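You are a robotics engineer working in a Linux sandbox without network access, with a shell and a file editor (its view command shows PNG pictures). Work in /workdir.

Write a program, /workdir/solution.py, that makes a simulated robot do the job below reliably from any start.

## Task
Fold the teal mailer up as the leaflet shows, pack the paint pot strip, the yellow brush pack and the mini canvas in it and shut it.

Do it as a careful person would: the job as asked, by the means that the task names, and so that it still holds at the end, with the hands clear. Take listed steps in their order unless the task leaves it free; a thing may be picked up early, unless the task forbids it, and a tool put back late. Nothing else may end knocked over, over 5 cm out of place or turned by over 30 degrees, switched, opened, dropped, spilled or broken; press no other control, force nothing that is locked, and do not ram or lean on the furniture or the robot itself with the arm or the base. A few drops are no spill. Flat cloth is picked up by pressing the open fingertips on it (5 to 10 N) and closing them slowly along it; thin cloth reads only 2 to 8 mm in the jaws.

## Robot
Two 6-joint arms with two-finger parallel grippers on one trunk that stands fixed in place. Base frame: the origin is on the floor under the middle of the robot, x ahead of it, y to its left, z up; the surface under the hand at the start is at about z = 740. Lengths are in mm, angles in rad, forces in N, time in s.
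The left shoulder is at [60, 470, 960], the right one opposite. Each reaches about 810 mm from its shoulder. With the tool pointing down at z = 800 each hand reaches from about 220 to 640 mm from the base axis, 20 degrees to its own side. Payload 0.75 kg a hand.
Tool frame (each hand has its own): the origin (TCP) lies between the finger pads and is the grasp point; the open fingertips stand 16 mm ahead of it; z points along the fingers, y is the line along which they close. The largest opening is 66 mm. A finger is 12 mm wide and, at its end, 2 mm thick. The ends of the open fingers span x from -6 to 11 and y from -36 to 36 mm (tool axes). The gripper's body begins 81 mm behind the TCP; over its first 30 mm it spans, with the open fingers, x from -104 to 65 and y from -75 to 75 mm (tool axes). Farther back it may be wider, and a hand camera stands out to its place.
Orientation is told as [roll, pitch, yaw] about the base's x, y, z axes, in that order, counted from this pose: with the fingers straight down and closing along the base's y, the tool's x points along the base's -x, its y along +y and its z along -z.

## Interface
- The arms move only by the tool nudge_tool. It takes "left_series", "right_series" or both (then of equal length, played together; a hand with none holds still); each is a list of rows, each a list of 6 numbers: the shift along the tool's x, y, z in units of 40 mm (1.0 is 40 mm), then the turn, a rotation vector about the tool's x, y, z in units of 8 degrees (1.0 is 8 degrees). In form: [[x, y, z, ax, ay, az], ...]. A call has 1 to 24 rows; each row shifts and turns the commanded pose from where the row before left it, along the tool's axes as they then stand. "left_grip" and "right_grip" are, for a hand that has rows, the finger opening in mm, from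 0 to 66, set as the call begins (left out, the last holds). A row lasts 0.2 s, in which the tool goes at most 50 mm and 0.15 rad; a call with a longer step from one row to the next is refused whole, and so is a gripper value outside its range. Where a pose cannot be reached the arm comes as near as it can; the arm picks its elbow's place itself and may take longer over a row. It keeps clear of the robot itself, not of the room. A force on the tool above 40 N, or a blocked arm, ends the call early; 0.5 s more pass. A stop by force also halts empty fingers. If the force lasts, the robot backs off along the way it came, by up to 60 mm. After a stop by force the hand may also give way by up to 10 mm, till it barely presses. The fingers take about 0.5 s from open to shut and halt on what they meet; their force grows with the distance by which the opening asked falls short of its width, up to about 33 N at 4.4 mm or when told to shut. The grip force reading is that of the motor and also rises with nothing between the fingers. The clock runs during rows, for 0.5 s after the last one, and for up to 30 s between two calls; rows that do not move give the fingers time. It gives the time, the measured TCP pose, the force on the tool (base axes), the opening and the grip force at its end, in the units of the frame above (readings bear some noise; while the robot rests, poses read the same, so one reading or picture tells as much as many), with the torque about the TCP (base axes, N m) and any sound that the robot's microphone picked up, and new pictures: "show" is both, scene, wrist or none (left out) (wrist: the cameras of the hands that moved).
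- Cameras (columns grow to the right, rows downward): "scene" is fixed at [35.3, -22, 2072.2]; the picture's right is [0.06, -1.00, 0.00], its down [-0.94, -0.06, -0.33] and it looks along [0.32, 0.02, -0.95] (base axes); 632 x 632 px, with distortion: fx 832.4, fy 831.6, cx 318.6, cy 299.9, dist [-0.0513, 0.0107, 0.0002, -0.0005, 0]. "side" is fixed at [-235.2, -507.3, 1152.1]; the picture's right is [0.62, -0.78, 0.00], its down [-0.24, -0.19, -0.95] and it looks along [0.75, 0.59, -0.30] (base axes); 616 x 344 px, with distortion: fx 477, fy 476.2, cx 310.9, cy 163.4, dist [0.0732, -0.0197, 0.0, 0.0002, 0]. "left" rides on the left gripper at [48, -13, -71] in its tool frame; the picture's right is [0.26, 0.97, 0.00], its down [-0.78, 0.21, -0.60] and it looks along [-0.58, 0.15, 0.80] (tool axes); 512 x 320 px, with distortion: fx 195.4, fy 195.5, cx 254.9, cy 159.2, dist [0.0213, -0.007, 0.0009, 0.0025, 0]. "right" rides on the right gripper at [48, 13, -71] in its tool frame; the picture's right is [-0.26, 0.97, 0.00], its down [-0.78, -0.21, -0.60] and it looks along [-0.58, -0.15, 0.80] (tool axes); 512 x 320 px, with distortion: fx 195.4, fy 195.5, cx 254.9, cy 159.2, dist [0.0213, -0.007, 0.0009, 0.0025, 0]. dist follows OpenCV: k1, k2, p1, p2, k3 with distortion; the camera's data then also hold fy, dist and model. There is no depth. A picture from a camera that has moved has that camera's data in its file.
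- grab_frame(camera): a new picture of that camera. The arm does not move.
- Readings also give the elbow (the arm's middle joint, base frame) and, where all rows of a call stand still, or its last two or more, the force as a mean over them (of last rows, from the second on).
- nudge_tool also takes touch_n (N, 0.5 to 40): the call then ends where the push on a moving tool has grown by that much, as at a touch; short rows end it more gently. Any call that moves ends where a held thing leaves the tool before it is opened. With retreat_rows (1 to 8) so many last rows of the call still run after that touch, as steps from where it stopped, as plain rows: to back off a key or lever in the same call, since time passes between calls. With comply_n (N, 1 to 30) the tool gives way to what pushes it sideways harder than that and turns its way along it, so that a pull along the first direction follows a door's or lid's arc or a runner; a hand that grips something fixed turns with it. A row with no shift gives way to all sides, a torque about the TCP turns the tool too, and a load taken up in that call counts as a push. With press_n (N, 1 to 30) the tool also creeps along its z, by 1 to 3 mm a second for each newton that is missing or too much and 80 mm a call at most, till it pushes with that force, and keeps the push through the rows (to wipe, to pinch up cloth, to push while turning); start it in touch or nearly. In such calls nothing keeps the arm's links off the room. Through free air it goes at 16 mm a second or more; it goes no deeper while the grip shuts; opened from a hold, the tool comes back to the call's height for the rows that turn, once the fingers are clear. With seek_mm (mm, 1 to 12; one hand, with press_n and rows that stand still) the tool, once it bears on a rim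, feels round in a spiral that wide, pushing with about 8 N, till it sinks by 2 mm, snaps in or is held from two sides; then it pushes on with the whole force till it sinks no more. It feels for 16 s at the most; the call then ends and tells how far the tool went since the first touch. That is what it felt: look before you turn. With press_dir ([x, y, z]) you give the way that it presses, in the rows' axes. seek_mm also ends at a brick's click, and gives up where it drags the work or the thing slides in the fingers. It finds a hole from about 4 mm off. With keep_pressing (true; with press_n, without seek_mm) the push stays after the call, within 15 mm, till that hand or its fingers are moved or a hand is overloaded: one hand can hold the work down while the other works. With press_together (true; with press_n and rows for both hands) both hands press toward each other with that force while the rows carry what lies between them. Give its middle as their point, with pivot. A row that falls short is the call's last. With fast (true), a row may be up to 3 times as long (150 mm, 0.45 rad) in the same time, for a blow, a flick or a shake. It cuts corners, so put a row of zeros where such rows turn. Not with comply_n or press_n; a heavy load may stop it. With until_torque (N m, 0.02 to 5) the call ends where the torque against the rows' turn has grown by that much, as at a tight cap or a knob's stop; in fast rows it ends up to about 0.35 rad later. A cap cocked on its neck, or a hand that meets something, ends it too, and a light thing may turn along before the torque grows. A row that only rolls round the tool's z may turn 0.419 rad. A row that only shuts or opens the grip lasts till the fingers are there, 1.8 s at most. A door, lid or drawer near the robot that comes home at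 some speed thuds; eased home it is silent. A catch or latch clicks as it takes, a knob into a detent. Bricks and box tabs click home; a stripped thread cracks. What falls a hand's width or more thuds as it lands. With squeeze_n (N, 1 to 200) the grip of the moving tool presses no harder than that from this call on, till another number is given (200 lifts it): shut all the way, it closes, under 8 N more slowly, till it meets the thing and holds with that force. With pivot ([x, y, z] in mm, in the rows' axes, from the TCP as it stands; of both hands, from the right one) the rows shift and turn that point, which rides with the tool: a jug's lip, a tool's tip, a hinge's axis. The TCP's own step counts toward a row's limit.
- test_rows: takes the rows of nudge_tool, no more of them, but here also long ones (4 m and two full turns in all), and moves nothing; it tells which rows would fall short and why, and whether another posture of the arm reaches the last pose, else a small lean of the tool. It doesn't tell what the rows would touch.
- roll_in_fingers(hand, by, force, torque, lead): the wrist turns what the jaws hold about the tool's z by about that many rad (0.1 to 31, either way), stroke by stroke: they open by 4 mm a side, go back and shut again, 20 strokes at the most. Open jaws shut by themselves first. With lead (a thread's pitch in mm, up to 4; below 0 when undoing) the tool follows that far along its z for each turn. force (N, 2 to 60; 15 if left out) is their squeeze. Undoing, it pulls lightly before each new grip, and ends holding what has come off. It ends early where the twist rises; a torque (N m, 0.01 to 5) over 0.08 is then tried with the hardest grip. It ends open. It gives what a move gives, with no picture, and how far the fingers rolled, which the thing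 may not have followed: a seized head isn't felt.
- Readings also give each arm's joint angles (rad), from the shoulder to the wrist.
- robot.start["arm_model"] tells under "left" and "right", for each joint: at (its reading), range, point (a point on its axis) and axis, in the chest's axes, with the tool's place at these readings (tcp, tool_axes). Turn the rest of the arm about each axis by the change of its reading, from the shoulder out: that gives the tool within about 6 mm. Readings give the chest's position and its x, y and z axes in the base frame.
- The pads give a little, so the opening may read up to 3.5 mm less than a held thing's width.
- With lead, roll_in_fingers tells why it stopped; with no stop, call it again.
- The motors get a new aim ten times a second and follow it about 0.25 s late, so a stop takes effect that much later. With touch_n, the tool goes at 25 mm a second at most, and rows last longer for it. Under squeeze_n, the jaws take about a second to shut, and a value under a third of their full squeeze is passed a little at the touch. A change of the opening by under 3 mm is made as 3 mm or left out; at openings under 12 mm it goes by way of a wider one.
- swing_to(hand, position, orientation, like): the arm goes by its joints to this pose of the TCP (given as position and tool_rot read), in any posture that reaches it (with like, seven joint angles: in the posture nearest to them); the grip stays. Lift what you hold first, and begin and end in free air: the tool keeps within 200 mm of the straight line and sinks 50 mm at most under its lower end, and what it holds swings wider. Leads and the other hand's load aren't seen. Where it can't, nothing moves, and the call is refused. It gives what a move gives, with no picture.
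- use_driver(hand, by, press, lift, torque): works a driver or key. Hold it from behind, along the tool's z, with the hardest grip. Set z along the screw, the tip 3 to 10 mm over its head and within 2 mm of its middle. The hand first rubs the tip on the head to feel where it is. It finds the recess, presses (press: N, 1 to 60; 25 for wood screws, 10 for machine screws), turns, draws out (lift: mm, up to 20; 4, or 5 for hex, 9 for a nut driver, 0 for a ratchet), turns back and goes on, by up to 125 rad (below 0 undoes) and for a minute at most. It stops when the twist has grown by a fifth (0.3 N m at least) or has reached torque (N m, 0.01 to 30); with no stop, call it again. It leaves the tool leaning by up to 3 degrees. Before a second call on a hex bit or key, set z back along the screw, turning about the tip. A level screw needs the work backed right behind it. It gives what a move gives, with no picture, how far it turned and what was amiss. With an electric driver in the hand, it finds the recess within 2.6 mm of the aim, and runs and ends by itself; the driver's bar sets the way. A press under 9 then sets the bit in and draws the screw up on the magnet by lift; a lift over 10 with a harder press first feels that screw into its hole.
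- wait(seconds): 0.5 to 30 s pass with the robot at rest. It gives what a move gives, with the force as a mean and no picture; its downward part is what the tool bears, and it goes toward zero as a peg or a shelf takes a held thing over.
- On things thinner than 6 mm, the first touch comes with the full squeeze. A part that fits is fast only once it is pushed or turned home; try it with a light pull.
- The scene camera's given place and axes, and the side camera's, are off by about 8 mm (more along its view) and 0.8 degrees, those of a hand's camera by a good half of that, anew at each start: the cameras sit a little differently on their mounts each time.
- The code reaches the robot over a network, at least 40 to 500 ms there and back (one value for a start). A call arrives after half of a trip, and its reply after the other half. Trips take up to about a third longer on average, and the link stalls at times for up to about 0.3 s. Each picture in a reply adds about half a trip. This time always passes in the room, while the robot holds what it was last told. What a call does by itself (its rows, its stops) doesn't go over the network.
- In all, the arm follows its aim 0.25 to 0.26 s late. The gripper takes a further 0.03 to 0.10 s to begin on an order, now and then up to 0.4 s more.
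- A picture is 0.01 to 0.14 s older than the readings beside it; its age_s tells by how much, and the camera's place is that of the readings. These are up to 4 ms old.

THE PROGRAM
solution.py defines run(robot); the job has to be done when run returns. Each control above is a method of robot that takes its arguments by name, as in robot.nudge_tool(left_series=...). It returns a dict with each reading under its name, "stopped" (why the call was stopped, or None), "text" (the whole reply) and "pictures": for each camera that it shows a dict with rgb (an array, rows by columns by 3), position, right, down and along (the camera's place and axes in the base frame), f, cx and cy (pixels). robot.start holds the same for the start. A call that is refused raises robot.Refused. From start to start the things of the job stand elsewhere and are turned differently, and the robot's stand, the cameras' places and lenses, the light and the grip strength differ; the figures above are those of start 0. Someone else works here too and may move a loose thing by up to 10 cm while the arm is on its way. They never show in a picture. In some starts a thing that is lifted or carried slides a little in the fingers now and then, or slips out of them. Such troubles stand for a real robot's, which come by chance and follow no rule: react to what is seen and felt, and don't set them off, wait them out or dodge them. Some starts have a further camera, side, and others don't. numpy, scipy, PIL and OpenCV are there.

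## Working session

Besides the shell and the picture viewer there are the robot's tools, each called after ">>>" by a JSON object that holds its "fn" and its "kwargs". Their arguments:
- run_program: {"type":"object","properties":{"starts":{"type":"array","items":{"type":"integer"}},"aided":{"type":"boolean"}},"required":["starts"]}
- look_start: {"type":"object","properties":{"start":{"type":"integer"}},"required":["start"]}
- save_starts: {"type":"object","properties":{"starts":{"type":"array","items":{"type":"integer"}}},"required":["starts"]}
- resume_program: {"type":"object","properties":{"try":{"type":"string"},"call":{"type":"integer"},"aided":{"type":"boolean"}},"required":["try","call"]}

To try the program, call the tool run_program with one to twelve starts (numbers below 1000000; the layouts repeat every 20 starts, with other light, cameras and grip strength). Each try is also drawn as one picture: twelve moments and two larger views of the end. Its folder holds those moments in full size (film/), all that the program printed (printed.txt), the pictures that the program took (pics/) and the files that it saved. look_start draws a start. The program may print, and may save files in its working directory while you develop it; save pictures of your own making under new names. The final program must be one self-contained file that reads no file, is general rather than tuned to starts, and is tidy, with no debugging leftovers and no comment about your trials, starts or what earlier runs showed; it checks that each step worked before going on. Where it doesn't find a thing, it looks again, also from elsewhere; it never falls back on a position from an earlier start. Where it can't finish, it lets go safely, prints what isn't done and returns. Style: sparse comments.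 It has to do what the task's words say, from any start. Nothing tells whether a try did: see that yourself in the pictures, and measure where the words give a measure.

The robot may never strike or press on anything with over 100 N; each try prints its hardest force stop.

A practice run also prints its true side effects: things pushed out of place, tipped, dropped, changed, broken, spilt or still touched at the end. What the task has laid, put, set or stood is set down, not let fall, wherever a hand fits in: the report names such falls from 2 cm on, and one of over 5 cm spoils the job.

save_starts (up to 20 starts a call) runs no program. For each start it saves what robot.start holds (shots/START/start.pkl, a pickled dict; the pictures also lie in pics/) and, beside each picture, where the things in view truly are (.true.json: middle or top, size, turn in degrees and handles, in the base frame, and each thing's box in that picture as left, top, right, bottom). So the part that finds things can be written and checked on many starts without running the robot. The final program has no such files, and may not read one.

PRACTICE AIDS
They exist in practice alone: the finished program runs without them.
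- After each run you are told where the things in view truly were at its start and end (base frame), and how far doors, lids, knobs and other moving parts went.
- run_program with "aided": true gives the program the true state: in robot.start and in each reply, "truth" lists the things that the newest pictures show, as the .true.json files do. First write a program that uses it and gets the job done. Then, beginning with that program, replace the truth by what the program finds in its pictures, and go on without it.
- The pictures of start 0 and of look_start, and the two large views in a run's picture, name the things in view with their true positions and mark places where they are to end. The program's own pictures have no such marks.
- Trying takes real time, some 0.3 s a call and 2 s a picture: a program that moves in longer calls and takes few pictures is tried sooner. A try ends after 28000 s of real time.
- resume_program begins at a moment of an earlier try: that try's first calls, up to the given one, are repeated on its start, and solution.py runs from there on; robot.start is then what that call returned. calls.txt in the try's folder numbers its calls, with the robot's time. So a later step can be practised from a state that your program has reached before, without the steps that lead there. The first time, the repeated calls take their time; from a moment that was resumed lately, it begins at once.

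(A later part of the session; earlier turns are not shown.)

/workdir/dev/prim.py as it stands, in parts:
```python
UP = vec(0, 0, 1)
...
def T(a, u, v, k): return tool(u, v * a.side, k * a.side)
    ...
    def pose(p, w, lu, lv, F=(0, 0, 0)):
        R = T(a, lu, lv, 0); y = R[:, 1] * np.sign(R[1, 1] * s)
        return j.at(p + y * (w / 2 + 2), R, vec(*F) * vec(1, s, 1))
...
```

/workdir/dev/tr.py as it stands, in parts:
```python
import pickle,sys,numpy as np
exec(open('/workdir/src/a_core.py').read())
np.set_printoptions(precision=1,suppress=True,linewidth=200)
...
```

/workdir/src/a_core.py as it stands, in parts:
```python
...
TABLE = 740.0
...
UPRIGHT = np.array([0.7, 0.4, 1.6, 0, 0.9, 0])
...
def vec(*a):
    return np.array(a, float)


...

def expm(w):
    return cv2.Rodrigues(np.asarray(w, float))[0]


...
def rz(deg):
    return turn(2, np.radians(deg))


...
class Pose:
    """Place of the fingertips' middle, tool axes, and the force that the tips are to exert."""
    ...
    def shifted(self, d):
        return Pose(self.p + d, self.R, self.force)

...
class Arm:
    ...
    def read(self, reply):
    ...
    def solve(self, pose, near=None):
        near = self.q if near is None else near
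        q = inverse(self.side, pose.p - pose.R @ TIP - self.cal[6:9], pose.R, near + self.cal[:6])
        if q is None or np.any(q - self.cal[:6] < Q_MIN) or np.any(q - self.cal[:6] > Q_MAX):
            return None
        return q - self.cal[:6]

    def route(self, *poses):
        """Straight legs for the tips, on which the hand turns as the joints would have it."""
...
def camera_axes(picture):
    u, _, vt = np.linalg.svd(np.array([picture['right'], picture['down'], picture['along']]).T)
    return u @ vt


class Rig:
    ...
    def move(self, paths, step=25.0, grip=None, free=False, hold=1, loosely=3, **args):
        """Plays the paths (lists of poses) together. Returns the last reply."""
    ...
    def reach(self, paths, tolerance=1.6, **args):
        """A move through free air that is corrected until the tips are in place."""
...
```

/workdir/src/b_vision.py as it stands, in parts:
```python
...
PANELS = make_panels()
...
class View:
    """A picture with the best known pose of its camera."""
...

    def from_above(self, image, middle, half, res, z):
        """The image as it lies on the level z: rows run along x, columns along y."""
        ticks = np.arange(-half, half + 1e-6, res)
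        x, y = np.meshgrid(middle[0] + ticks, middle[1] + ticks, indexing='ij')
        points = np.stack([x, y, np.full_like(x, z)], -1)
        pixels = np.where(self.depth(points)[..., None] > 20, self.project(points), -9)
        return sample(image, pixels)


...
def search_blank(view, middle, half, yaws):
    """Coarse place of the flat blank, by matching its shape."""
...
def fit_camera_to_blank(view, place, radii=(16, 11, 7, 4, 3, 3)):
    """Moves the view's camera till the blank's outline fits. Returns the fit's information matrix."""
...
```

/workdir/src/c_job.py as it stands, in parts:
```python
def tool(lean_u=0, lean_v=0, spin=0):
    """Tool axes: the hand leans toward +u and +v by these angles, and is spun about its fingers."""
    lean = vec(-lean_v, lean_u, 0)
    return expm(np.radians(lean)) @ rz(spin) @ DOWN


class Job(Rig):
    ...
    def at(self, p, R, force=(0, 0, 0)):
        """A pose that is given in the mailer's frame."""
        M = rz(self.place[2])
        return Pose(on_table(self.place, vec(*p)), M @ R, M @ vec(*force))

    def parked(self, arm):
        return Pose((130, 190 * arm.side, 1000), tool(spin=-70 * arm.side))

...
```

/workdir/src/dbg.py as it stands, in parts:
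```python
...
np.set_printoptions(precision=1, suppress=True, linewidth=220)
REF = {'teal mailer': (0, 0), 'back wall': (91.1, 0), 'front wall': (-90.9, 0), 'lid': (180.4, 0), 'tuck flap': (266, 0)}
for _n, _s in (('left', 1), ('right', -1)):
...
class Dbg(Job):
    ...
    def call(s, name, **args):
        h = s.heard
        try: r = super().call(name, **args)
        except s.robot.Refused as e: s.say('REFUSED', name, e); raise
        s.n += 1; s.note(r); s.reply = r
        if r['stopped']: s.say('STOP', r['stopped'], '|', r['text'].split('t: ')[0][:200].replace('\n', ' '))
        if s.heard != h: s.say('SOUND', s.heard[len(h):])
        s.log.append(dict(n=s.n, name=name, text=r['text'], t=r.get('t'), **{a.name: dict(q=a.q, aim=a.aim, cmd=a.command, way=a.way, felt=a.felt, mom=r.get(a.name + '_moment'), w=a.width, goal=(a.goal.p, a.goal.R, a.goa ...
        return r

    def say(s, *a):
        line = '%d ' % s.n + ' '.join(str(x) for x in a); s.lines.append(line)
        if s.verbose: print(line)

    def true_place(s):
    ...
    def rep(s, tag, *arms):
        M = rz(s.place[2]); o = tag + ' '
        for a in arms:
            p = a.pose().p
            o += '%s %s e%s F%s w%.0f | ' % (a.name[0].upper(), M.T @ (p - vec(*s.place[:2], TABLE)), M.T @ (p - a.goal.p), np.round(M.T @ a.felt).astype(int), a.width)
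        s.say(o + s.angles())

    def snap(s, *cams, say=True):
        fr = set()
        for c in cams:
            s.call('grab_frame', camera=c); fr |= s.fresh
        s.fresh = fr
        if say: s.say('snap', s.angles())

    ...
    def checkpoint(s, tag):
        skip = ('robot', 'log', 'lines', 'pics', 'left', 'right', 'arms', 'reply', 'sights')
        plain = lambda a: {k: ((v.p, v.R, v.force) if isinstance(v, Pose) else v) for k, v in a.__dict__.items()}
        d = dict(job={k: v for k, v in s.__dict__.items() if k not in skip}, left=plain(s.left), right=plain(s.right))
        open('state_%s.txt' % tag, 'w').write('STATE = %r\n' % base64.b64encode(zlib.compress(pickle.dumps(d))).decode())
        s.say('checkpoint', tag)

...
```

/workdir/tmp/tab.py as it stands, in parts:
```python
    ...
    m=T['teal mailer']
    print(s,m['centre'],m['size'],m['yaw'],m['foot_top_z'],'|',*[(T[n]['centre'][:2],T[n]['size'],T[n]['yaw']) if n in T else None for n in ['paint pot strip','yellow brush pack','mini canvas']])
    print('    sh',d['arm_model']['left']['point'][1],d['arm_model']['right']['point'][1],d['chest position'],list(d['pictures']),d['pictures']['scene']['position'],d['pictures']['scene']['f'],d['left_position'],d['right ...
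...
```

View /workdir/tmp/v.png

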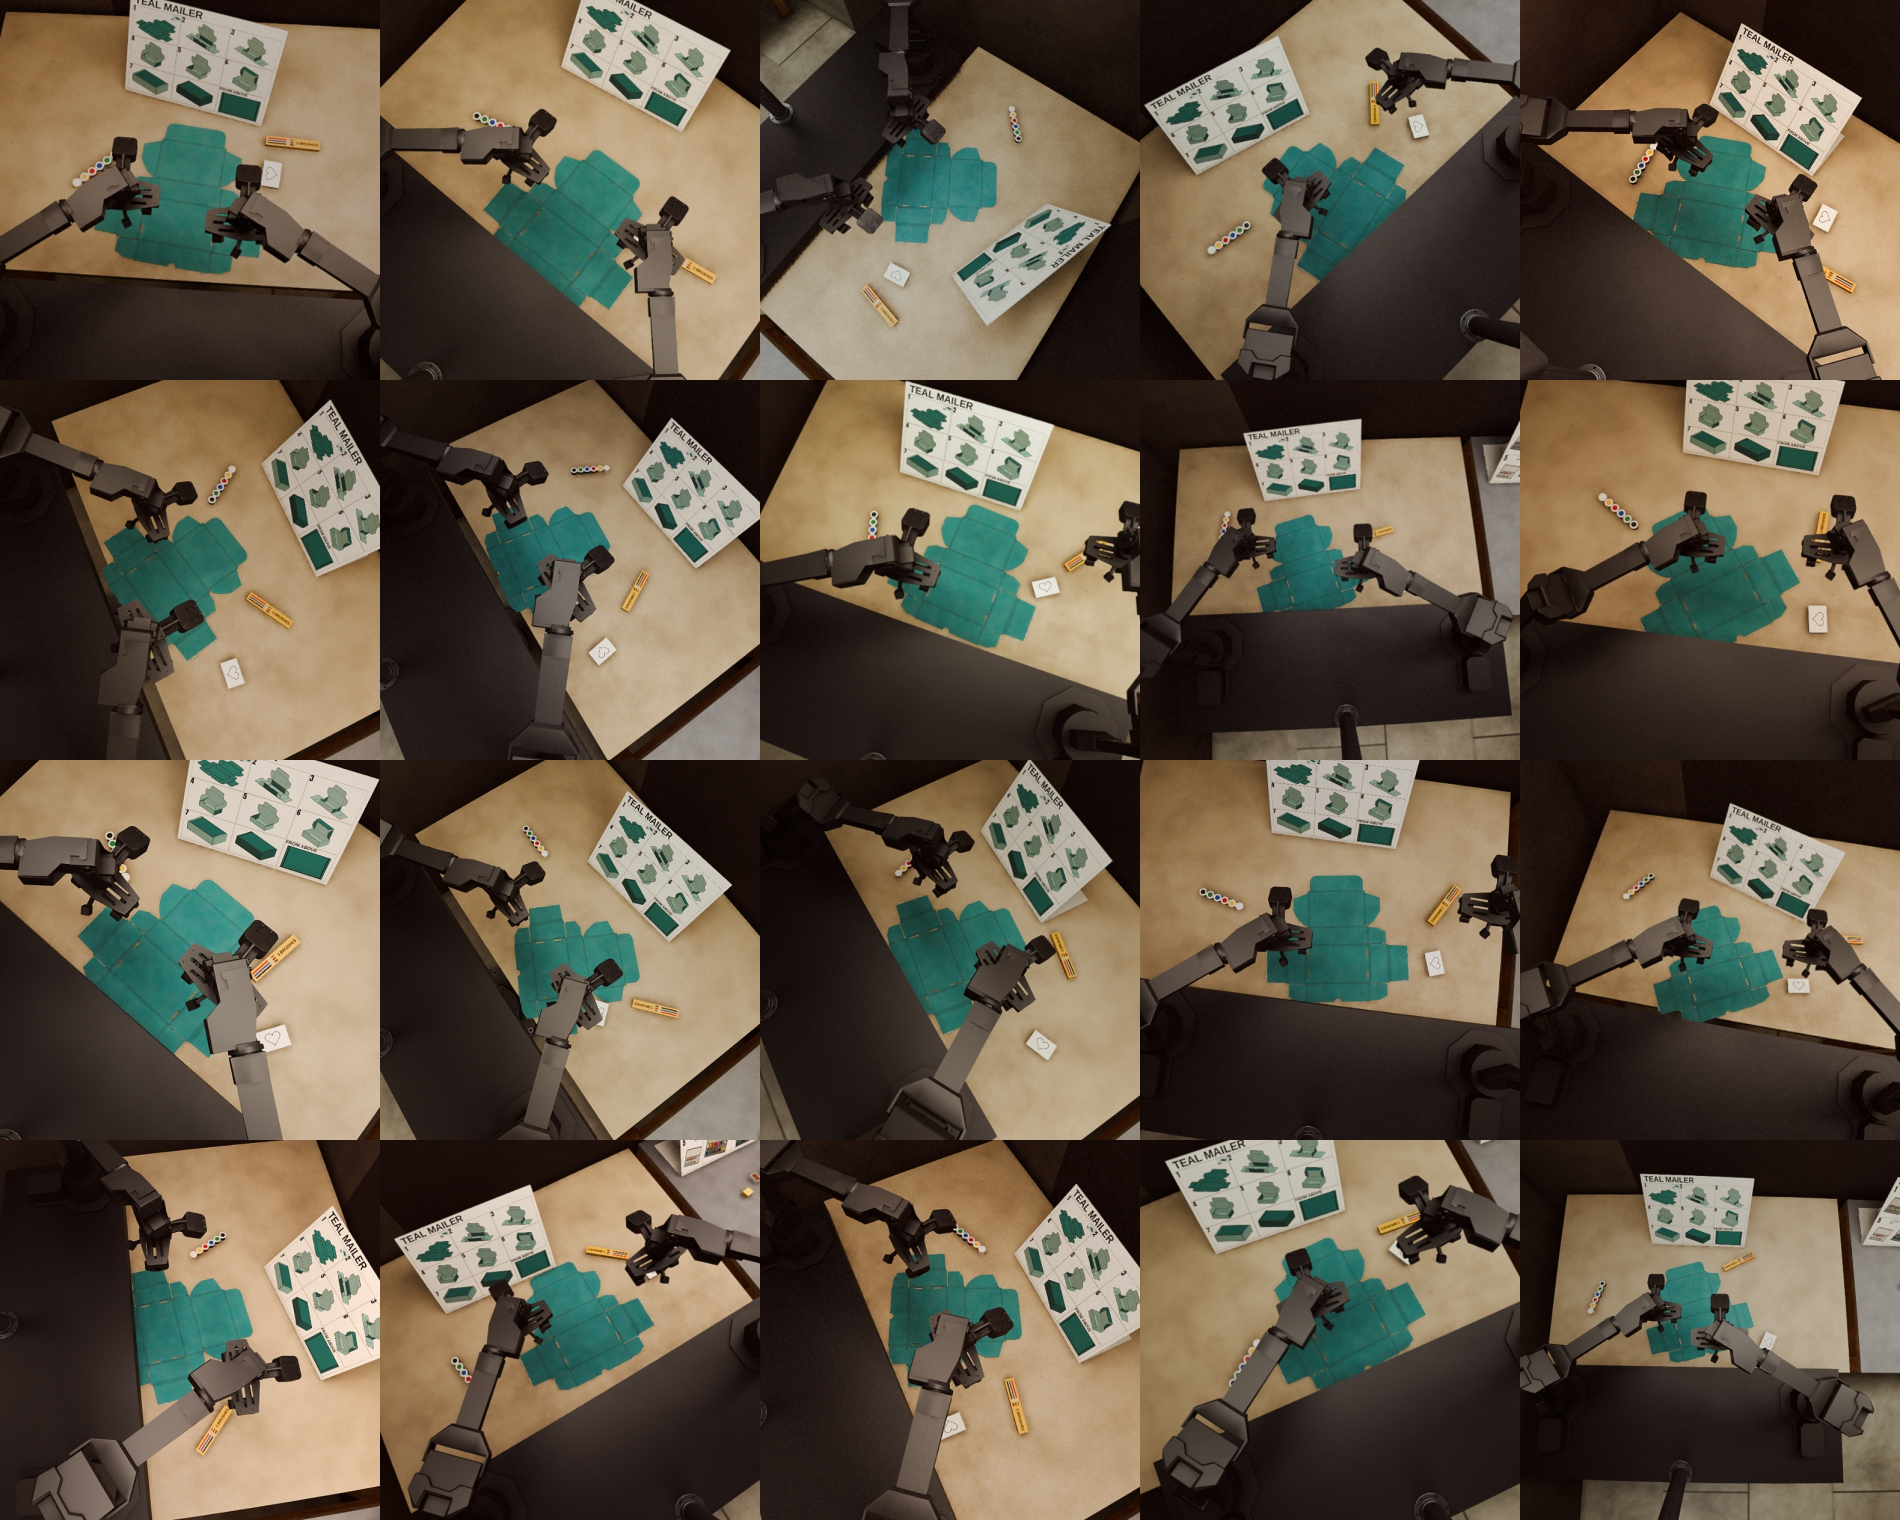

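```bash
cd /workdir; cat > dev/lib.py <<'E'
import pickle, json, glob, sys, time
for f in sorted(glob.glob('/workdir/src/[a-h]_*.py')): exec(compile(open(f).read(), f, 'exec'))
np.set_printoptions(precision=1, suppress=True, linewidth=200)
def start(s): return pickle.load(open(f'/workdir/shots/{s}/start.pkl','rb'))
def truth(s,cam='scene'):
    t=json.load(open(f'/workdir/shots/{s}/pics/000_{cam}.true.json')); t=t if isinstance(t,list) else t.get('things',t)
    return {e['name']:e for e in t}
def rawview(p): return View(p,p['position'],camera_axes(p))
def grid(ims,n,path='/workdir/tmp/v.png'):
    ims=list(ims); ims+=[ims[0]*0]*(-len(ims)%n)
    cv2.imwrite(path,np.vstack([np.hstack(ims[i:i+n]) for i in range(0,len(ims),n)])[...,::-1])
E
cat > /tmp/s.py <<'E'
exec(open('/workdir/dev/lib.py').read())
ims=[]
for s in range(20):
    v=rawview(start(s)['pictures']['scene'])
    im=np.nan_to_num(v.from_above(v.rgb,(450,0),800,4,TABLE))[::-1,::-1][75:290].clip(0,255).astype(np.uint8).copy()
    for y in range(-600,601,200): cv2.line(im,((800-y)//4,0),((800-y)//4,400),(0,0,255),1)
    for x in (200,400,600): cv2.line(im,(0,(1250-x)//4-75),(400,(1250-x)//4-75),(0,0,255),1)
    cv2.putText(im,str(s),(4,16),0,.6,(255,255,0),2); ims.append(im)
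grid(ims,4)
E
python3 /tmp/s.py
```

```text
(no output)
```

View /workdir/tmp/v.png

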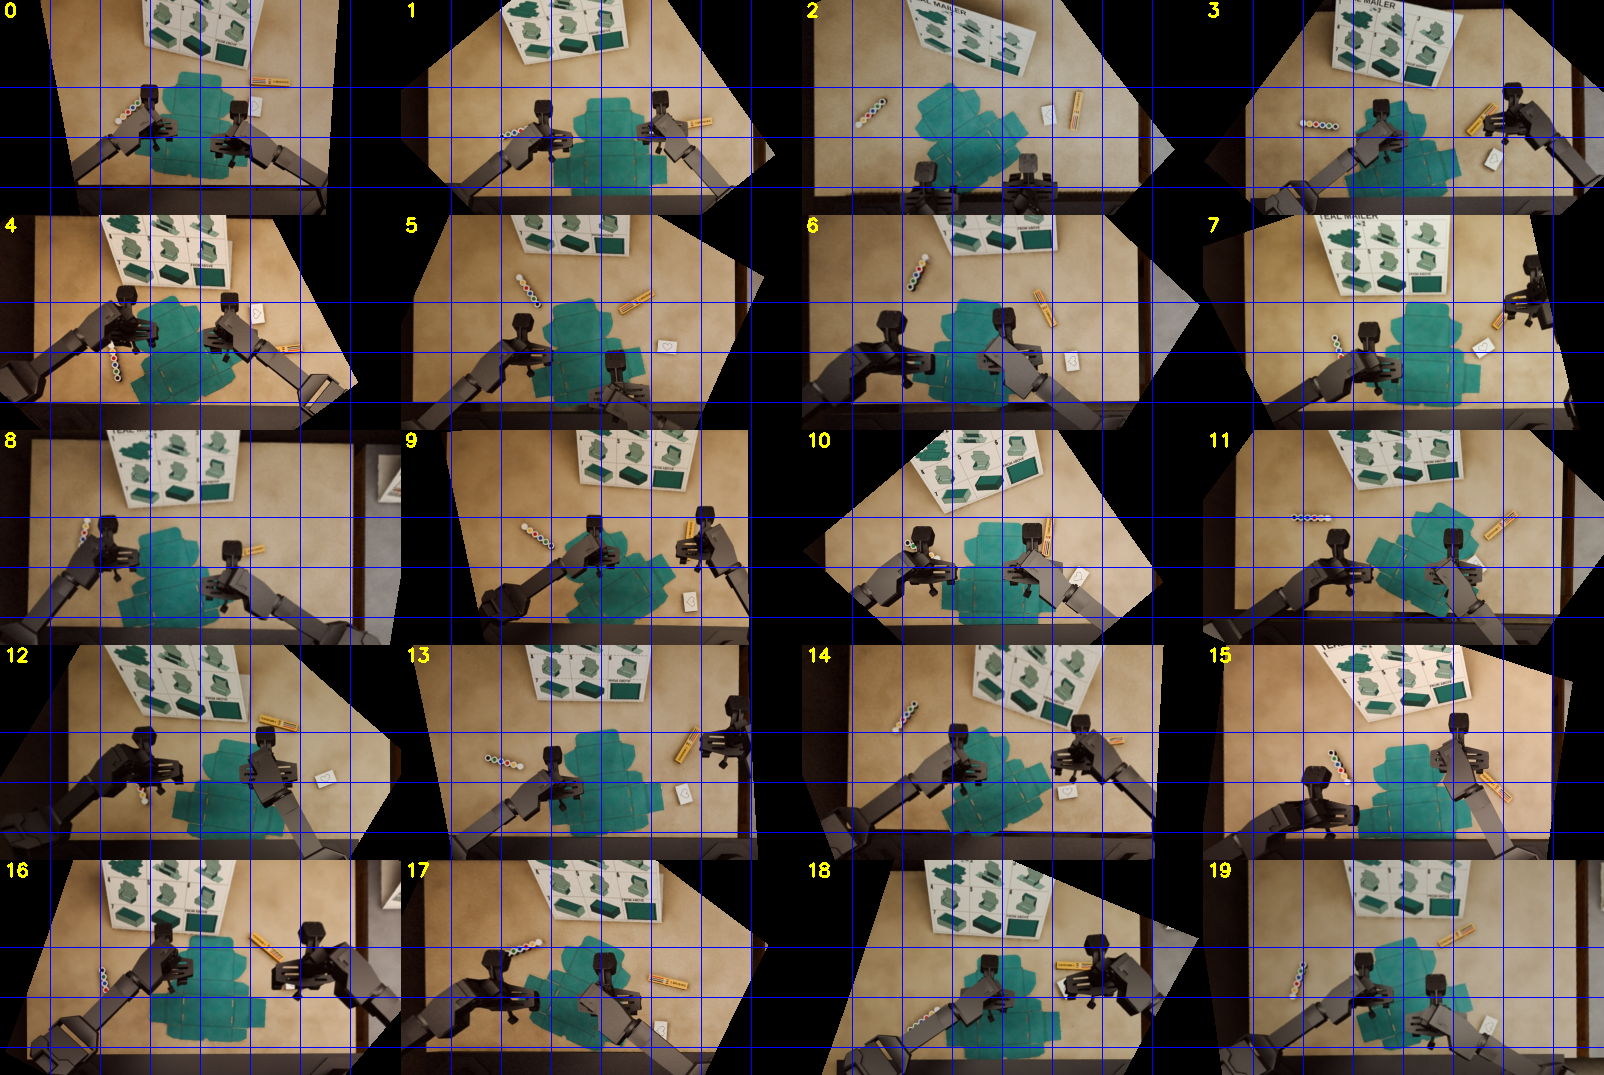

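```bash
cd /workdir; python3 - <<'E'
exec(open('/workdir/dev/lib.py').read())
print([start(s)['pictures']['scene']['position'].round().astype(int).tolist()+[int(start(s)['pictures']['scene']['f'])] for s in range(20)])
E
cat >> dev/prim.py <<'E'
SIZES = {'paint pot strip': (154, 24, 19), 'yellow brush pack': (155, 28, 16), 'mini canvas': (76, 51, 16)}
def take(j, a, name, along=0):
    t = j.T[name]; size = SIZES[name]
    c = vec(*(rz(j.fix[2])[:2, :2] @ t['centre'][:2] + j.fix[:2]), TABLE); yaw = t['yaw'] + j.fix[2]
    opts = []
    for y in (yaw, yaw + 180):
        R = rz(y) @ tool(along); q = a.solve(Pose(c + UP * 5, R), UPRIGHT)
        if q is not None: opts.append((abs(q[5]), y, R))
    _, y, R = min(opts, key=lambda o: o[0])
    look = Pose(c + UP * (size[2] + 75) + R[:, 0] * 30, R)
    j.reach({a: a.route(look.shifted(UP * 40), look)}, grip={a: 66}, tolerance=3); j.snap(a.name, say=0)
    j.reach({a: Pose(c + UP * (size[2] + 14), R)}, grip={a: min(66, size[1] + 26)})
    j.move({a: Pose(c + UP * (5 + 6 * abs(R[2, 0])), R)}, step=6)
    j.move({a: a.goal}, grip={a: 0}, squeeze_n=20, hold=5); j.rep('took', a); h = a.pose().p[2] - TABLE
    j.move({a: a.goal.shifted(UP * 110)}, step=15, free=True); j.snap(a.name, say=0); j.rep('lifted', a)
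    return h
def lay(j, a, name, h, u, z, R):
    size = SIZES[name]; z = z + h + abs(R[2, 1]) * size[1] / 2
    P = lambda d, F=0: j.at(vec(u, 0, z) - R[:, 2] * d, R, UP * -F)
    j.reach({a: a.route(P(130).shifted((-30, 0, 0)), P(75))}); j.snap(a.name, 'scene', say=0)
    j.move({a: [P(8), P(0, 3)]}, step=7, hold=2); j.rep('laid', a)
    j.move({a: a.pose()}, grip={a: min(66, size[1] + 11)}, squeeze_n=200, hold=3)
    j.move({a: P(90)}, step=12, free=True); j.snap(a.name, say=0); j.rep('off', a)
    j.move({a: a.route(j.parked(a))}, free=True); j.snap('scene', say=0)
    t = j.T[name]; m = j.T['teal mailer']; j.place = j.true_place()
    j.say(name, rz(-m['yaw'] - 90) @ (vec(*t['centre']) - m['centre']), t['yaw'] - m['yaw'], t['tilt'])
E
cat > dev/x35.py <<'E'
def experiment(j):
    L, R = j.arms
    j.mute = [n for n in PANELS if 'wall' in n or 'ear' in n]
    h = take(j, L, 'paint pot strip'); lay(j, L, 'paint pot strip', h, 18, 2.7, T(L, -22, 0, -90))
    h = take(j, R, 'yellow brush pack'); lay(j, R, 'yellow brush pack', h, -15, 2.7, T(R, -5, 0, -90))
    h = take(j, R, 'mini canvas', -26); lay(j, R, 'mini canvas', h, 0, 21.7, T(R, -26, 0, 0))
    j.checkpoint('packed')
E
dev/mk x35 runs/053_start16/state_tray.txt
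```

```text
[[35, -22, 2072, 832], [181, -161, 2143, 820], [653, -95, 1809, 510], [110, 216, 2126, 739], [-48, -248, 2068, 766], [354, -126, 1790, 572], [252, -275, 1746, 496], [168, -101, 1835, 591], [198, 23, 1851, 445], [38, -79, 2133, 825], [221, -162, 1807, 704], [309, -274, 1831, 535], [164, -415, 1746, 555], [252, -8, 1857, 577], [82, 2, 1835, 527], [319, -347, 1717, 518], [151, 148, 1763, 516], [238, -312, 1724, 556], [180, 95, 1786, 590], [198, -99, 1837, 423]]
```

>>> {"fn": "resume_program", "kwargs": {"try": "053_start16", "call": 308, "aided": true}}

```text
start 16: the program ran to its end; ended at 782 s after 52 calls; force stops 1, the hardest at 40 N; side effects: kit canvas is still touched; kit brushes was dropped, not set down; picture: runs/059_start16/film.png
truly, at the start (base frame, mm): teal mailer middle [350.0, -20.0, 741.0], turned -93.0 degrees; paint pot strip middle [442.0, 382.0, 749.0], turned 10.0 degrees; teal mailer inside top [354.0, -20.0, 743.0], turned -93.0 degrees; yellow brush pack middle [593.0, -249.0, 748.0], turned 50.0 degrees; mini canvas middle [454.0, -358.0, 748.0], turned 92.0 degrees; teal mailer left wall top middle [360.0, 146.0, 741.0], turned to 0.0 degrees (shut 90.0, open 0.0); teal mailer left inner wall middle [362.0, 178.0, 741.0], turned to 0.0 degrees (shut 90.0, open 0.0); teal mailer left outer wall middle [358.0, 113.0, 741.0], turned to 0.0 degrees (shut 90.0, open 0.0); teal mailer left back ear middle [447.0, 102.0, 741.0], turned to 0.0 degrees (shut 90.0, open 0.0); teal mailer left front ear middle [268.0, 112.0, 741.0], turned to -0.0 degrees (shut 90.0, open 0.0); teal mailer left lid wing middle [538.0, 83.0, 741.0], turned to 0.0 degrees (shut 90.0, open 0.0); teal mailer back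 wall middle [441.0, -25.0, 741.0], turned to -0.0 degrees (shut 90.0, open 0.0); teal mailer right wall top middle [341.0, -185.0, 741.0], turned to 0.0 degrees (shut 90.0, open 0.0); teal mailer right inner wall middle [339.0, -218.0, 741.0], turned to 0.0 degrees (shut 90.0, open 0.0); teal mailer right outer wall middle [343.0, -153.0, 741.0], turned to 0.0 degrees (shut 90.0, open 0.0); teal mailer right back ear middle [433.0, -152.0, 741.0], turned to 0.0 degrees (shut 90.0, open 0.0)
truly, at the end (base frame, mm): teal mailer middle [297.0, 125.0, 741.0], turned -135.0 degrees; paint pot strip middle [308.0, 105.0, 752.0], turned -133.0 degrees; teal mailer inside top [300.0, 122.0, 743.0], turned -135.0 degrees; yellow brush pack middle [403.0, 43.0, 748.0], turned 90.0 degrees; mini canvas middle [452.0, -358.0, 860.0], turned 92.0 degrees; teal mailer tuck flap middle [341.0, 80.0, 946.0], turned to -1.1 degrees (shut 90.0, open 0.0); teal mailer right wall top middle [226.0, 54.0, 801.0], turned to 81.0 degrees (shut 90.0, open 0.0); teal mailer front wall middle [254.0, 169.0, 771.0], turned to 89.7 degrees (shut 90.0, open 0.0); teal mailer right lid wing middle [259.0, 1.0, 862.0], turned to 1.3 degrees (shut 90.0, open 0.0); teal mailer lid middle [340.0, 81.0, 860.0], turned to -0.8 degrees (shut 90.0, open 0.0); teal mailer right inner wall middle [229.0, 57.0, 773.0], turned to 98.3 degrees (shut 90.0, open 0.0); teal mailer right outer wall middle [224.0, 52.0, 771.0], turned to 89.6 degrees (shut 90.0, open 0.0); teal mailer left wall top middle [369.0, 195.0, 801.0], turned to 81.4 degrees (shut 90.0, open 0.0); teal mailer left lid wing middle [420.0, 162.0, 862.0], turned to 4.3 degrees (shut 90.0, open 0.0); teal mailer left inner wall middle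 [366.0, 192.0, 772.0], turned to 97.8 degrees (shut 90.0, open 0.0); teal mailer back wall middle [340.0, 81.0, 771.0], turned to 90.5 degrees (shut 90.0, open 0.0)
truly, parts that move: teal mailer left wall top turns from 90 (shut) to 0 (open) degrees: 0 at the start, 0 to 81.4 on the way, 81.4 at the end; teal mailer left inner wall turns from 90 (shut) to 0 (open) degrees: 0 at the start, 0 to 97.9 on the way, 97.8 at the end; teal mailer left outer wall turns from 90 (shut) to 0 (open) degrees: 0 at the start, 0 to 89.6 on the way, 89.6 at the end; teal mailer left back ear turns from 90 (shut) to 0 (open) degrees: 0 at the start, 0 to 0 on the way, 0 at the end; teal mailer left front ear turns from 90 (shut) to 0 (open) degrees: -0 at the start, -0 to -0 on the way, -0 at the end; teal mailer left lid wing turns from 90 (shut) to 0 (open) degrees: 0 at the start, 0 to 4.4 on the way, 4.3 at the end; teal mailer back wall turns from 90 (shut) to 0 (open) degrees: -0 at the start, -0 to 91 on the way, 90.5 at the end; teal mailer right wall top turns from 90 (shut) to 0 (open) degrees: 0 at the start, 0 to 81 on the way, 81 at the end
315 took L [  7.8 341.2   3.9] e[-0.3  0.3 -1.1] F[0 0 3] w23 | box [0. 0. 0.] t0 z0 llw=4
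317 lifted L [  9.3 341.  114. ] e[ 1.1  0.1 -1. ] F[ 0  0 -3] w23 | box [0. 0. 0.] t0 z0 llw=4 tf=-1
322 laid L [17.1 -1.5 11.1] e[-0.9 -1.5  0.1] F[-5  5  6] w23 | box [0. 0. 0.] t0 z0 llw=4
325 off L [-16.5   0.7  94.9] e[-0.8  0.7  0.4] F[ 6 -7 -2] w35 | box [-0.9 -1.1  0. ] t0 z0 tf=-1
327 paint pot strip [19.1 -2.  11. ] 0.0 0
334 took R [ 193.4 -249.6    4.7] e[ 0.1  0.7 -0.3] F[-4 -2  3] w26 | box [0. 0. 0.] t0 z0 tf=-1
336 lifted R [ 193.5 -249.3  103.7] e[  0.1   1.  -11.3] F[ 7  2 -2] w26 | box [0. 0. 0.] t0 z0 llw=4 tf=-1
343 STOP stopped in row 9 (right hand): the force on the tool passed its limit at 40 N (the readings are from after the stop); the commanded pose is now the measured one | 
344 laid R [-15.   31.3 110.6] e[ 0.7 -0.9  1.1] F[-3 -7 -1] w26 | box [-79.9 149.  -40. ] t0 z0 llw=4 lid=1 rlw=1 tf=-2
347 off R [ -5.4   2.7 116.5] e[17.4  2.7 18.2] F[ 4  4 14] w38 | box [-78.9 149.1 -40. ] t5 z6 llw=4 lid=-1 rlw=1 tf=-1
349 yellow brush pack [132.9  17.    7. ] 225.0 0
358 took R [ 453.3 -229.7    6.2] e[ 0.8  0.9 -1.4] F[-1 -2  2] w44 | box [0. 0. 0.] t0 z0 llw=4 lid=-1 rlw=1 tf=-1
360 lifted R [ 451.2 -231.6  117.6] e[-1.3 -1.1 -0. ] F[ 1  0 -2] w43 | box [0. 0. 0.] t0 z0 llw=4 lid=-1 rlw=1 tf=-1
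360 ack (most recent call last):
  File "solution.py", line 686, in run
    experiment(j)
    ~~~~~~~~~~^^^
  File "solution.py", line 1105, in experiment
    h = take(j, R, 'mini canvas', -26); lay(j, R, 'mini canvas', h, 0, 21.7, T(R, -26, 0, 0))
                                        ~~~^^^^^^^^^^^^^^^^^^^^^^^^^^^^^^^^^^^^^^^^^^^^^^^^^^
  File "solution.py", line 978, in lay
    j.reach({a: a.route(P(130).shifted((-30, 0, 0)), P(75))}); j.snap(a.name, 'scene', say=0)
                ~~~~~~~^^^^^^^^^^^^^^^^^^^^^^^^^^^^^^^^^^^^
  File "solution.py", line 169, in route
    raise Failed('a pose is out of the %s arm\'s reach' % self.name)
<run_path>.Failed: a pose is out of the right arm's reach
```

```bash
cd /workdir; python3 - <<'E'
exec(open('/workdir/dev/lib.py').read())
L=pickle.load(open('runs/059_start16/log.pkl','rb'))
ims=[]
for e in L:
    for k,p in (e['pictures'] or {}).items():
        if k!='scene' and k!='side':
            im=p['rgb'].copy(); cv2.putText(im,'%d %s'%(e['n'],k),(4,16),0,.6,(255,255,0),2); ims.append(im)
grid(ims[:7]+ims[8:10],3)
E
```

```text
(no output)
```

View /workdir/tmp/v.png

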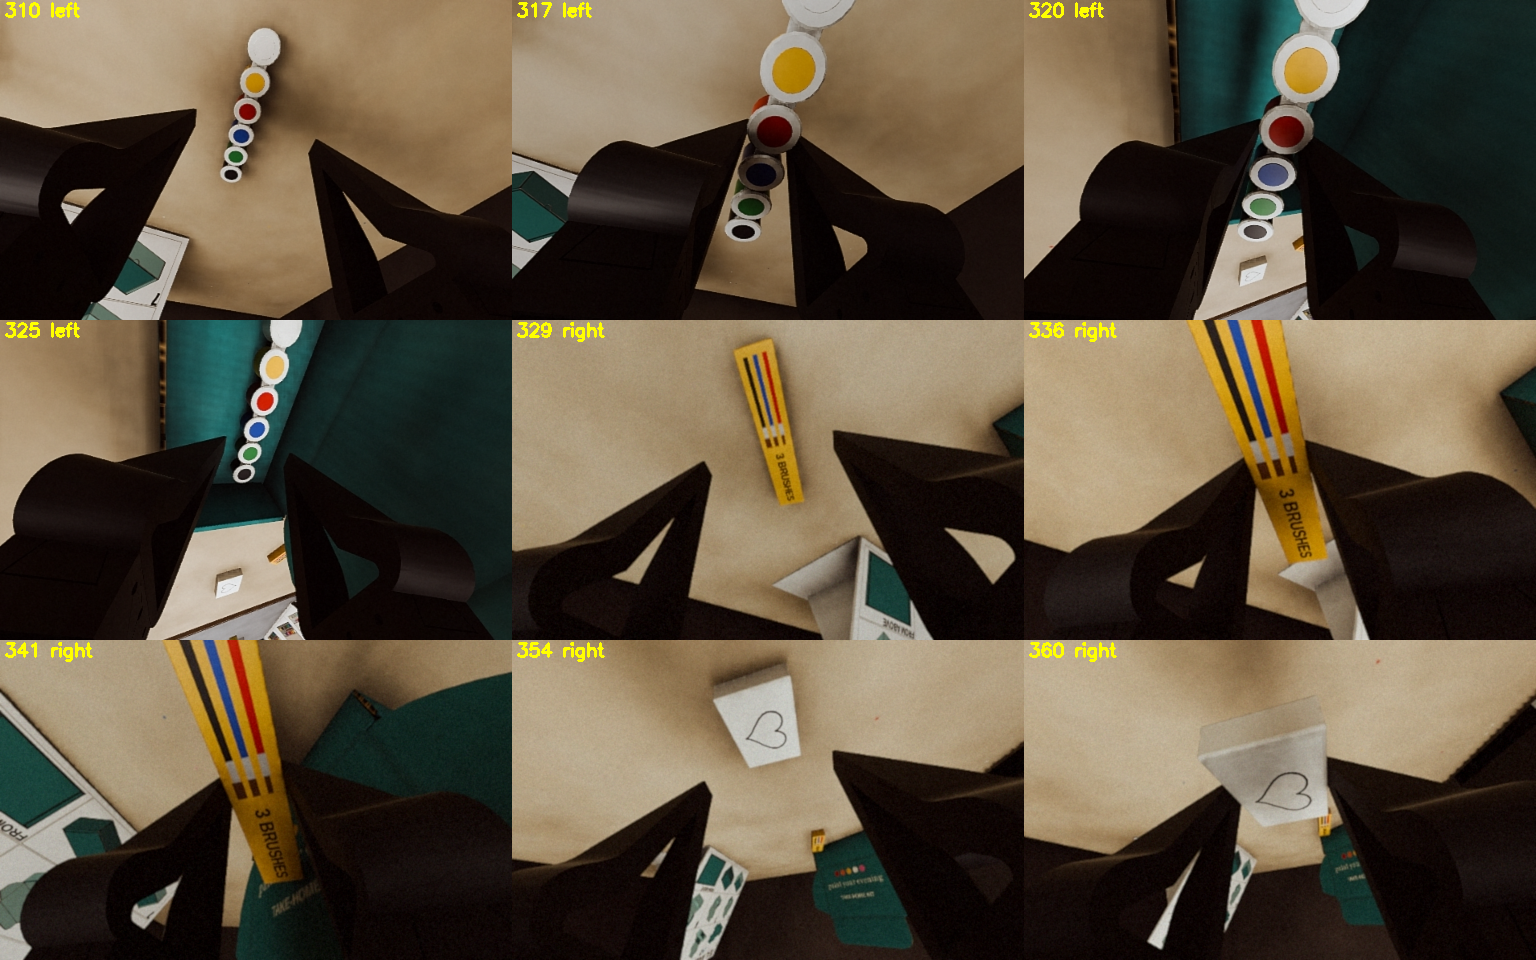

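```bash
cd /workdir; cat > src/b_vision2.py <<'E'


STRIP, BRUSHES, CANVAS = 'paint pot strip', 'yellow brush pack', 'mini canvas'
SIZES = {STRIP: (154, 24, 19), BRUSHES: (155, 28, 16), CANVAS: (76, 51, 16)}


def ramp(x, low, high):
    return np.clip((x - low) / (high - low), 0, 1)


def colour_maps(view, middle, half, res, z):
    """How white, yellow, red, blue or bare each spot on the level z looks, judged against the table around it."""
    r, g, b = np.log(np.nan_to_num(view.from_above(view.rgb, middle, half, res, z)) + 10).transpose(2, 0, 1)
    features = np.dstack([r - b, g - r, (r + g + b) / 3])
    overall = view.table_colour()
    bare = np.float32(np.all(np.abs(features - overall) < (0.28, 0.14, 0.6), 2))[..., None]
    small = cv2.resize(np.dstack([features * bare, bare]), None, fx=res / 15, fy=res / 15, interpolation=cv2.INTER_AREA)
    small = cv2.resize(cv2.GaussianBlur(small, (0, 0), 4), r.shape)
    warm, green, light = (features - (small[..., :3] + 0.01 * overall) / (small[..., 3:] + 0.01)).transpose(2, 0, 1)
    lit, teal = ramp(light, -1.1, -0.7), ramp(np.minimum(green - 0.3, g - b + 0.2), 0, 0.2)
    maps = {'white': lit * ramp(-warm, 0.1, 0.25) * ramp(warm, -1.0, -0.7) * (1 - teal),
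            'yellow': lit * ramp(warm + 0.3 * np.minimum(light + 0.2, 0), 0.2, 0.45) * ramp(green, -0.45, -0.3),
            'red': ramp(-green, 0.25, 0.5), 'blue': ramp(b - g, 0, 0.15) * ramp(-warm, 0.6, 0.9)}
    maps['bare'] = np.maximum(teal, lit * (1 - ramp(np.abs(warm), 0.1, 0.25)))
    return {name: np.float32(m) for name, m in maps.items()}


def item_pattern(name, yaw, res, side):
    """Weights for the colour maps. The item's flank, which shows as a band toward side, counts for nothing."""
    length, width, _ = SIZES[name]
    n = int((length / 2 + 22) / res)
    x, y = np.mgrid[-n:n + 1, -n:n + 1] * res
    c, s = cos_sin(yaw)

    def beyond(shift):
        u, v = (x - shift[0]) * c + (y - shift[1]) * s, (y - shift[1]) * c - (x - shift[0]) * s
        if name == STRIP:
            return np.hypot(np.minimum(np.abs(u % 26 - 13), 13) + np.maximum(np.abs(u) - 78, 0), v) - 12
        return np.maximum(np.abs(u) - length / 2, np.abs(v) - width / 2)

    within = lambda d: ramp(-d, -res / 2, res / 2)
    top, whole = beyond((0, 0)), np.min([beyond(side * k) for k in (0, 0.5, 1)], 0)
    inside, around = within(top), within(whole - 7) - within(whole)
    if name == STRIP:
        pot = lambda u: within(np.hypot(x - u * c, y - u * s) - 7)
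        pattern = {'white': inside - sum(pot(u) for u in (-39, -13, 13, 39, 65)) - around / 2, 'bare': -inside / 2,
                   'yellow': 1.5 * pot(-39), 'red': 3 * pot(-13), 'blue': 3 * pot(13)}
    else:
        pattern = {'yellow' if name == BRUSHES else 'white': inside - around, 'bare': around / 4 - inside}
    total = sum(np.maximum(p, 0).sum() for p in pattern.values())
    return {colour: np.float32(p / total) for colour, p in pattern.items()}


def match_item(view, name, middle, reach, res, yaws, level):
    length, _, height = SIZES[name]
    n = int(reach / res)
    maps = colour_maps(view, middle, (n + int((length / 2 + 22) / res)) * res, res, level + height)
    side = (view.c[:2] - middle[:2]) * height / (view.c[2] - level)
    best = -1, None
    for yaw in yaws:
        match = sum(cv2.matchTemplate(maps[colour], weights, cv2.TM_CCORR)
                    for colour, weights in item_pattern(name, yaw, res, side).items())
        i, j = np.unravel_index(match.argmax(), match.shape)
        if match[i, j] > best[0]:
            best = match[i, j], vec(middle[0] + (i - n) * res, middle[1] + (j - n) * res, yaw)
    return best


def find_item(view, name, middle, reach, level=TABLE, yaws=None):
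    """Score and place (x, y, yaw) of the best match for an item that lies on the given level."""
    yaws = np.arange(0, 360 if name == STRIP else 180, 5) if yaws is None else yaws
    _, place = match_item(view, name, vec(*middle[:2]), reach, 3.0, yaws, level)
    return match_item(view, name, place[:2], 9, 1.0, place[2] + np.arange(-5, 5.1, 1), level)
E
python3 - <<'E'
s=open('/workdir/src/b_vision.py').read()
s=s.replace('''    def from_above(self''','''    def table_colour(self):
        r, g, b = np.log(self.rgb[::4, ::4] + 10).reshape(-1, 3).T
        features = np.c_[r - b, g - r, (r + g + b) / 3]
        table = (r - b > 0.25) & (r - b < 1.2) & (g < r) & (g > r - 0.45) & (g > 4.4)
        return np.float32(np.median(features[table], 0) if table.sum() > 200 else (0.5, -0.2, 5))

    def from_above(self''')
open('/workdir/src/b_vision.py','w').write(s)
s=open('/workdir/src/a_core.py').read()
s=s.replace('''def expm(w):''','''def cos_sin(deg):
    return np.cos(np.radians(deg)), np.sin(np.radians(deg))


def expm(w):''')
open('/workdir/src/a_core.py','w').write(s)
E
cat > /tmp/s.py <<'E'
exec(open('/workdir/dev/lib.py').read())
ims=[]
for s in range(20):
    v=rawview(start(s)['pictures']['scene']); T=truth(s); m=T['teal mailer']
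    pl=vec(*m['centre'][:2],m['yaw']+90); f=search_blank(v,pl,450,pl[2]+np.arange(-3,4,3))
    if fit_camera_to_blank(v,f) is not None:
        M=rz(pl[2]-f[2]); v.c=M@(v.c-vec(*f[:2],0))+vec(*pl[:2],0); v.R=M@v.R
    o=''; t0=time.time()
    for n in SIZES:
        sc,p=find_item(v,n,(480,0),600); t=T[n]
        o+=' | %.2f %s %4.0f'%(sc,(p[:2]-t['centre'][:2]).round(),(p[2]-t['yaw']+90)%180-90)
    print(s,o,'%.1fs'%(time.time()-t0))
    if s in (0,2,5,9,14,19):
        mp=colour_maps(v,vec(480,0),600,2.,TABLE+17); im=np.dstack([mp['white']+mp['yellow']+mp['red'],mp['white']+mp['yellow'],mp['white']+mp['blue']])+mp['bare'][...,None]*.3
        ims.append((im.clip(0,1)*255).astype(np.uint8)[::-1,::-1][130:480])
grid(ims,3)
E
python3 /tmp/s.py
```

```text
0  | 0.59 [-2.  3.]    0 | 0.47 [1. 4.]    0 | 0.89 [2. 1.]    0 0.9s
1  | 0.38 [ 409. -422.]   81 | 0.37 [382. 746.]  -76 | 0.70 [-198.  727.]   13 0.9s
2  | 0.57 [2. 2.]   -1 | 0.29 [2. 3.]    1 | 0.71 [317.  88.]   62 0.9s
3  | 0.76 [-1.  3.]    0 | 0.55 [4. 0.]    1 | 0.94 [ 3. -4.]    0 0.8s
4  | 0.82 [-1.  1.]    0 | 0.25 [466. 722.]  -77 | 0.93 [ 2. -2.]    0 0.8s
5  | 0.81 [ 3. -1.]    0 | 0.49 [-2. -3.]   -1 | 0.90 [-3. -2.]   -1 0.8s
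6  | 0.65 [-1.  7.]    1 | 0.54 [3. 4.]    1 | 0.64 [ 25. 862.]  -61 0.9s
7  | 0.38 [ 308. -415.]  -21 | 0.10 [1. 3.]    2 | 0.93 [ 1. -1.]    0 0.9s
8  | 0.44 [2. 5.]    0 | 0.45 [ 2. -3.]    0 | 0.66 [118. 725.]  -57 0.8s
9  | 0.82 [-1.  1.]    0 | 0.34 [ 4. -2.]    2 | 0.97 [ 1. -2.]    1 0.9s
10  | 0.15 [-147. -914.]  -87 | 0.36 [-1.  1.]    0 | 0.05 [186. 181.]  -56 0.9s
11  | 0.73 [2. 5.]    0 | 0.55 [343. 697.]   77 | 0.61 [632. 107.]  -35 0.9s
12  | 0.38 [0. 5.]    0 | 0.56 [263. 694.]  -45 | 0.82 [-2.  0.]    0 0.9s
13  | 0.79 [1. 1.]    0 | 0.47 [ 1. -2.]    1 | 0.94 [ 0. -2.]    0 0.9s
14  | 0.68 [2. 1.]    0 | 0.07 [469. -41.]   -8 | 0.93 [ 0. -3.]    0 0.9s
15  | 0.52 [1. 2.]    0 | 0.47 [-2.  0.]   -1 | 0.46 [-210.  799.]  -62 0.9s
16  | 0.40 [-1.  2.]    1 | 0.67 [2. 1.]    0 | 0.67 [324. 707.]  -84 0.9s
17  | 0.72 [0. 4.]    0 | 0.54 [1. 0.]    0 | -0.17 [159. 766.]   53 0.9s
18  | 0.37 [ 399. -464.]   38 | 0.61 [0. 4.]   -1 | 0.69 [303. 100.]  -44 0.9s
19  | 0.53 [4. 2.]    0 | 0.62 [-4. -2.]   -1 | 0.44 [-142.  462.]  -66 0.9s
```

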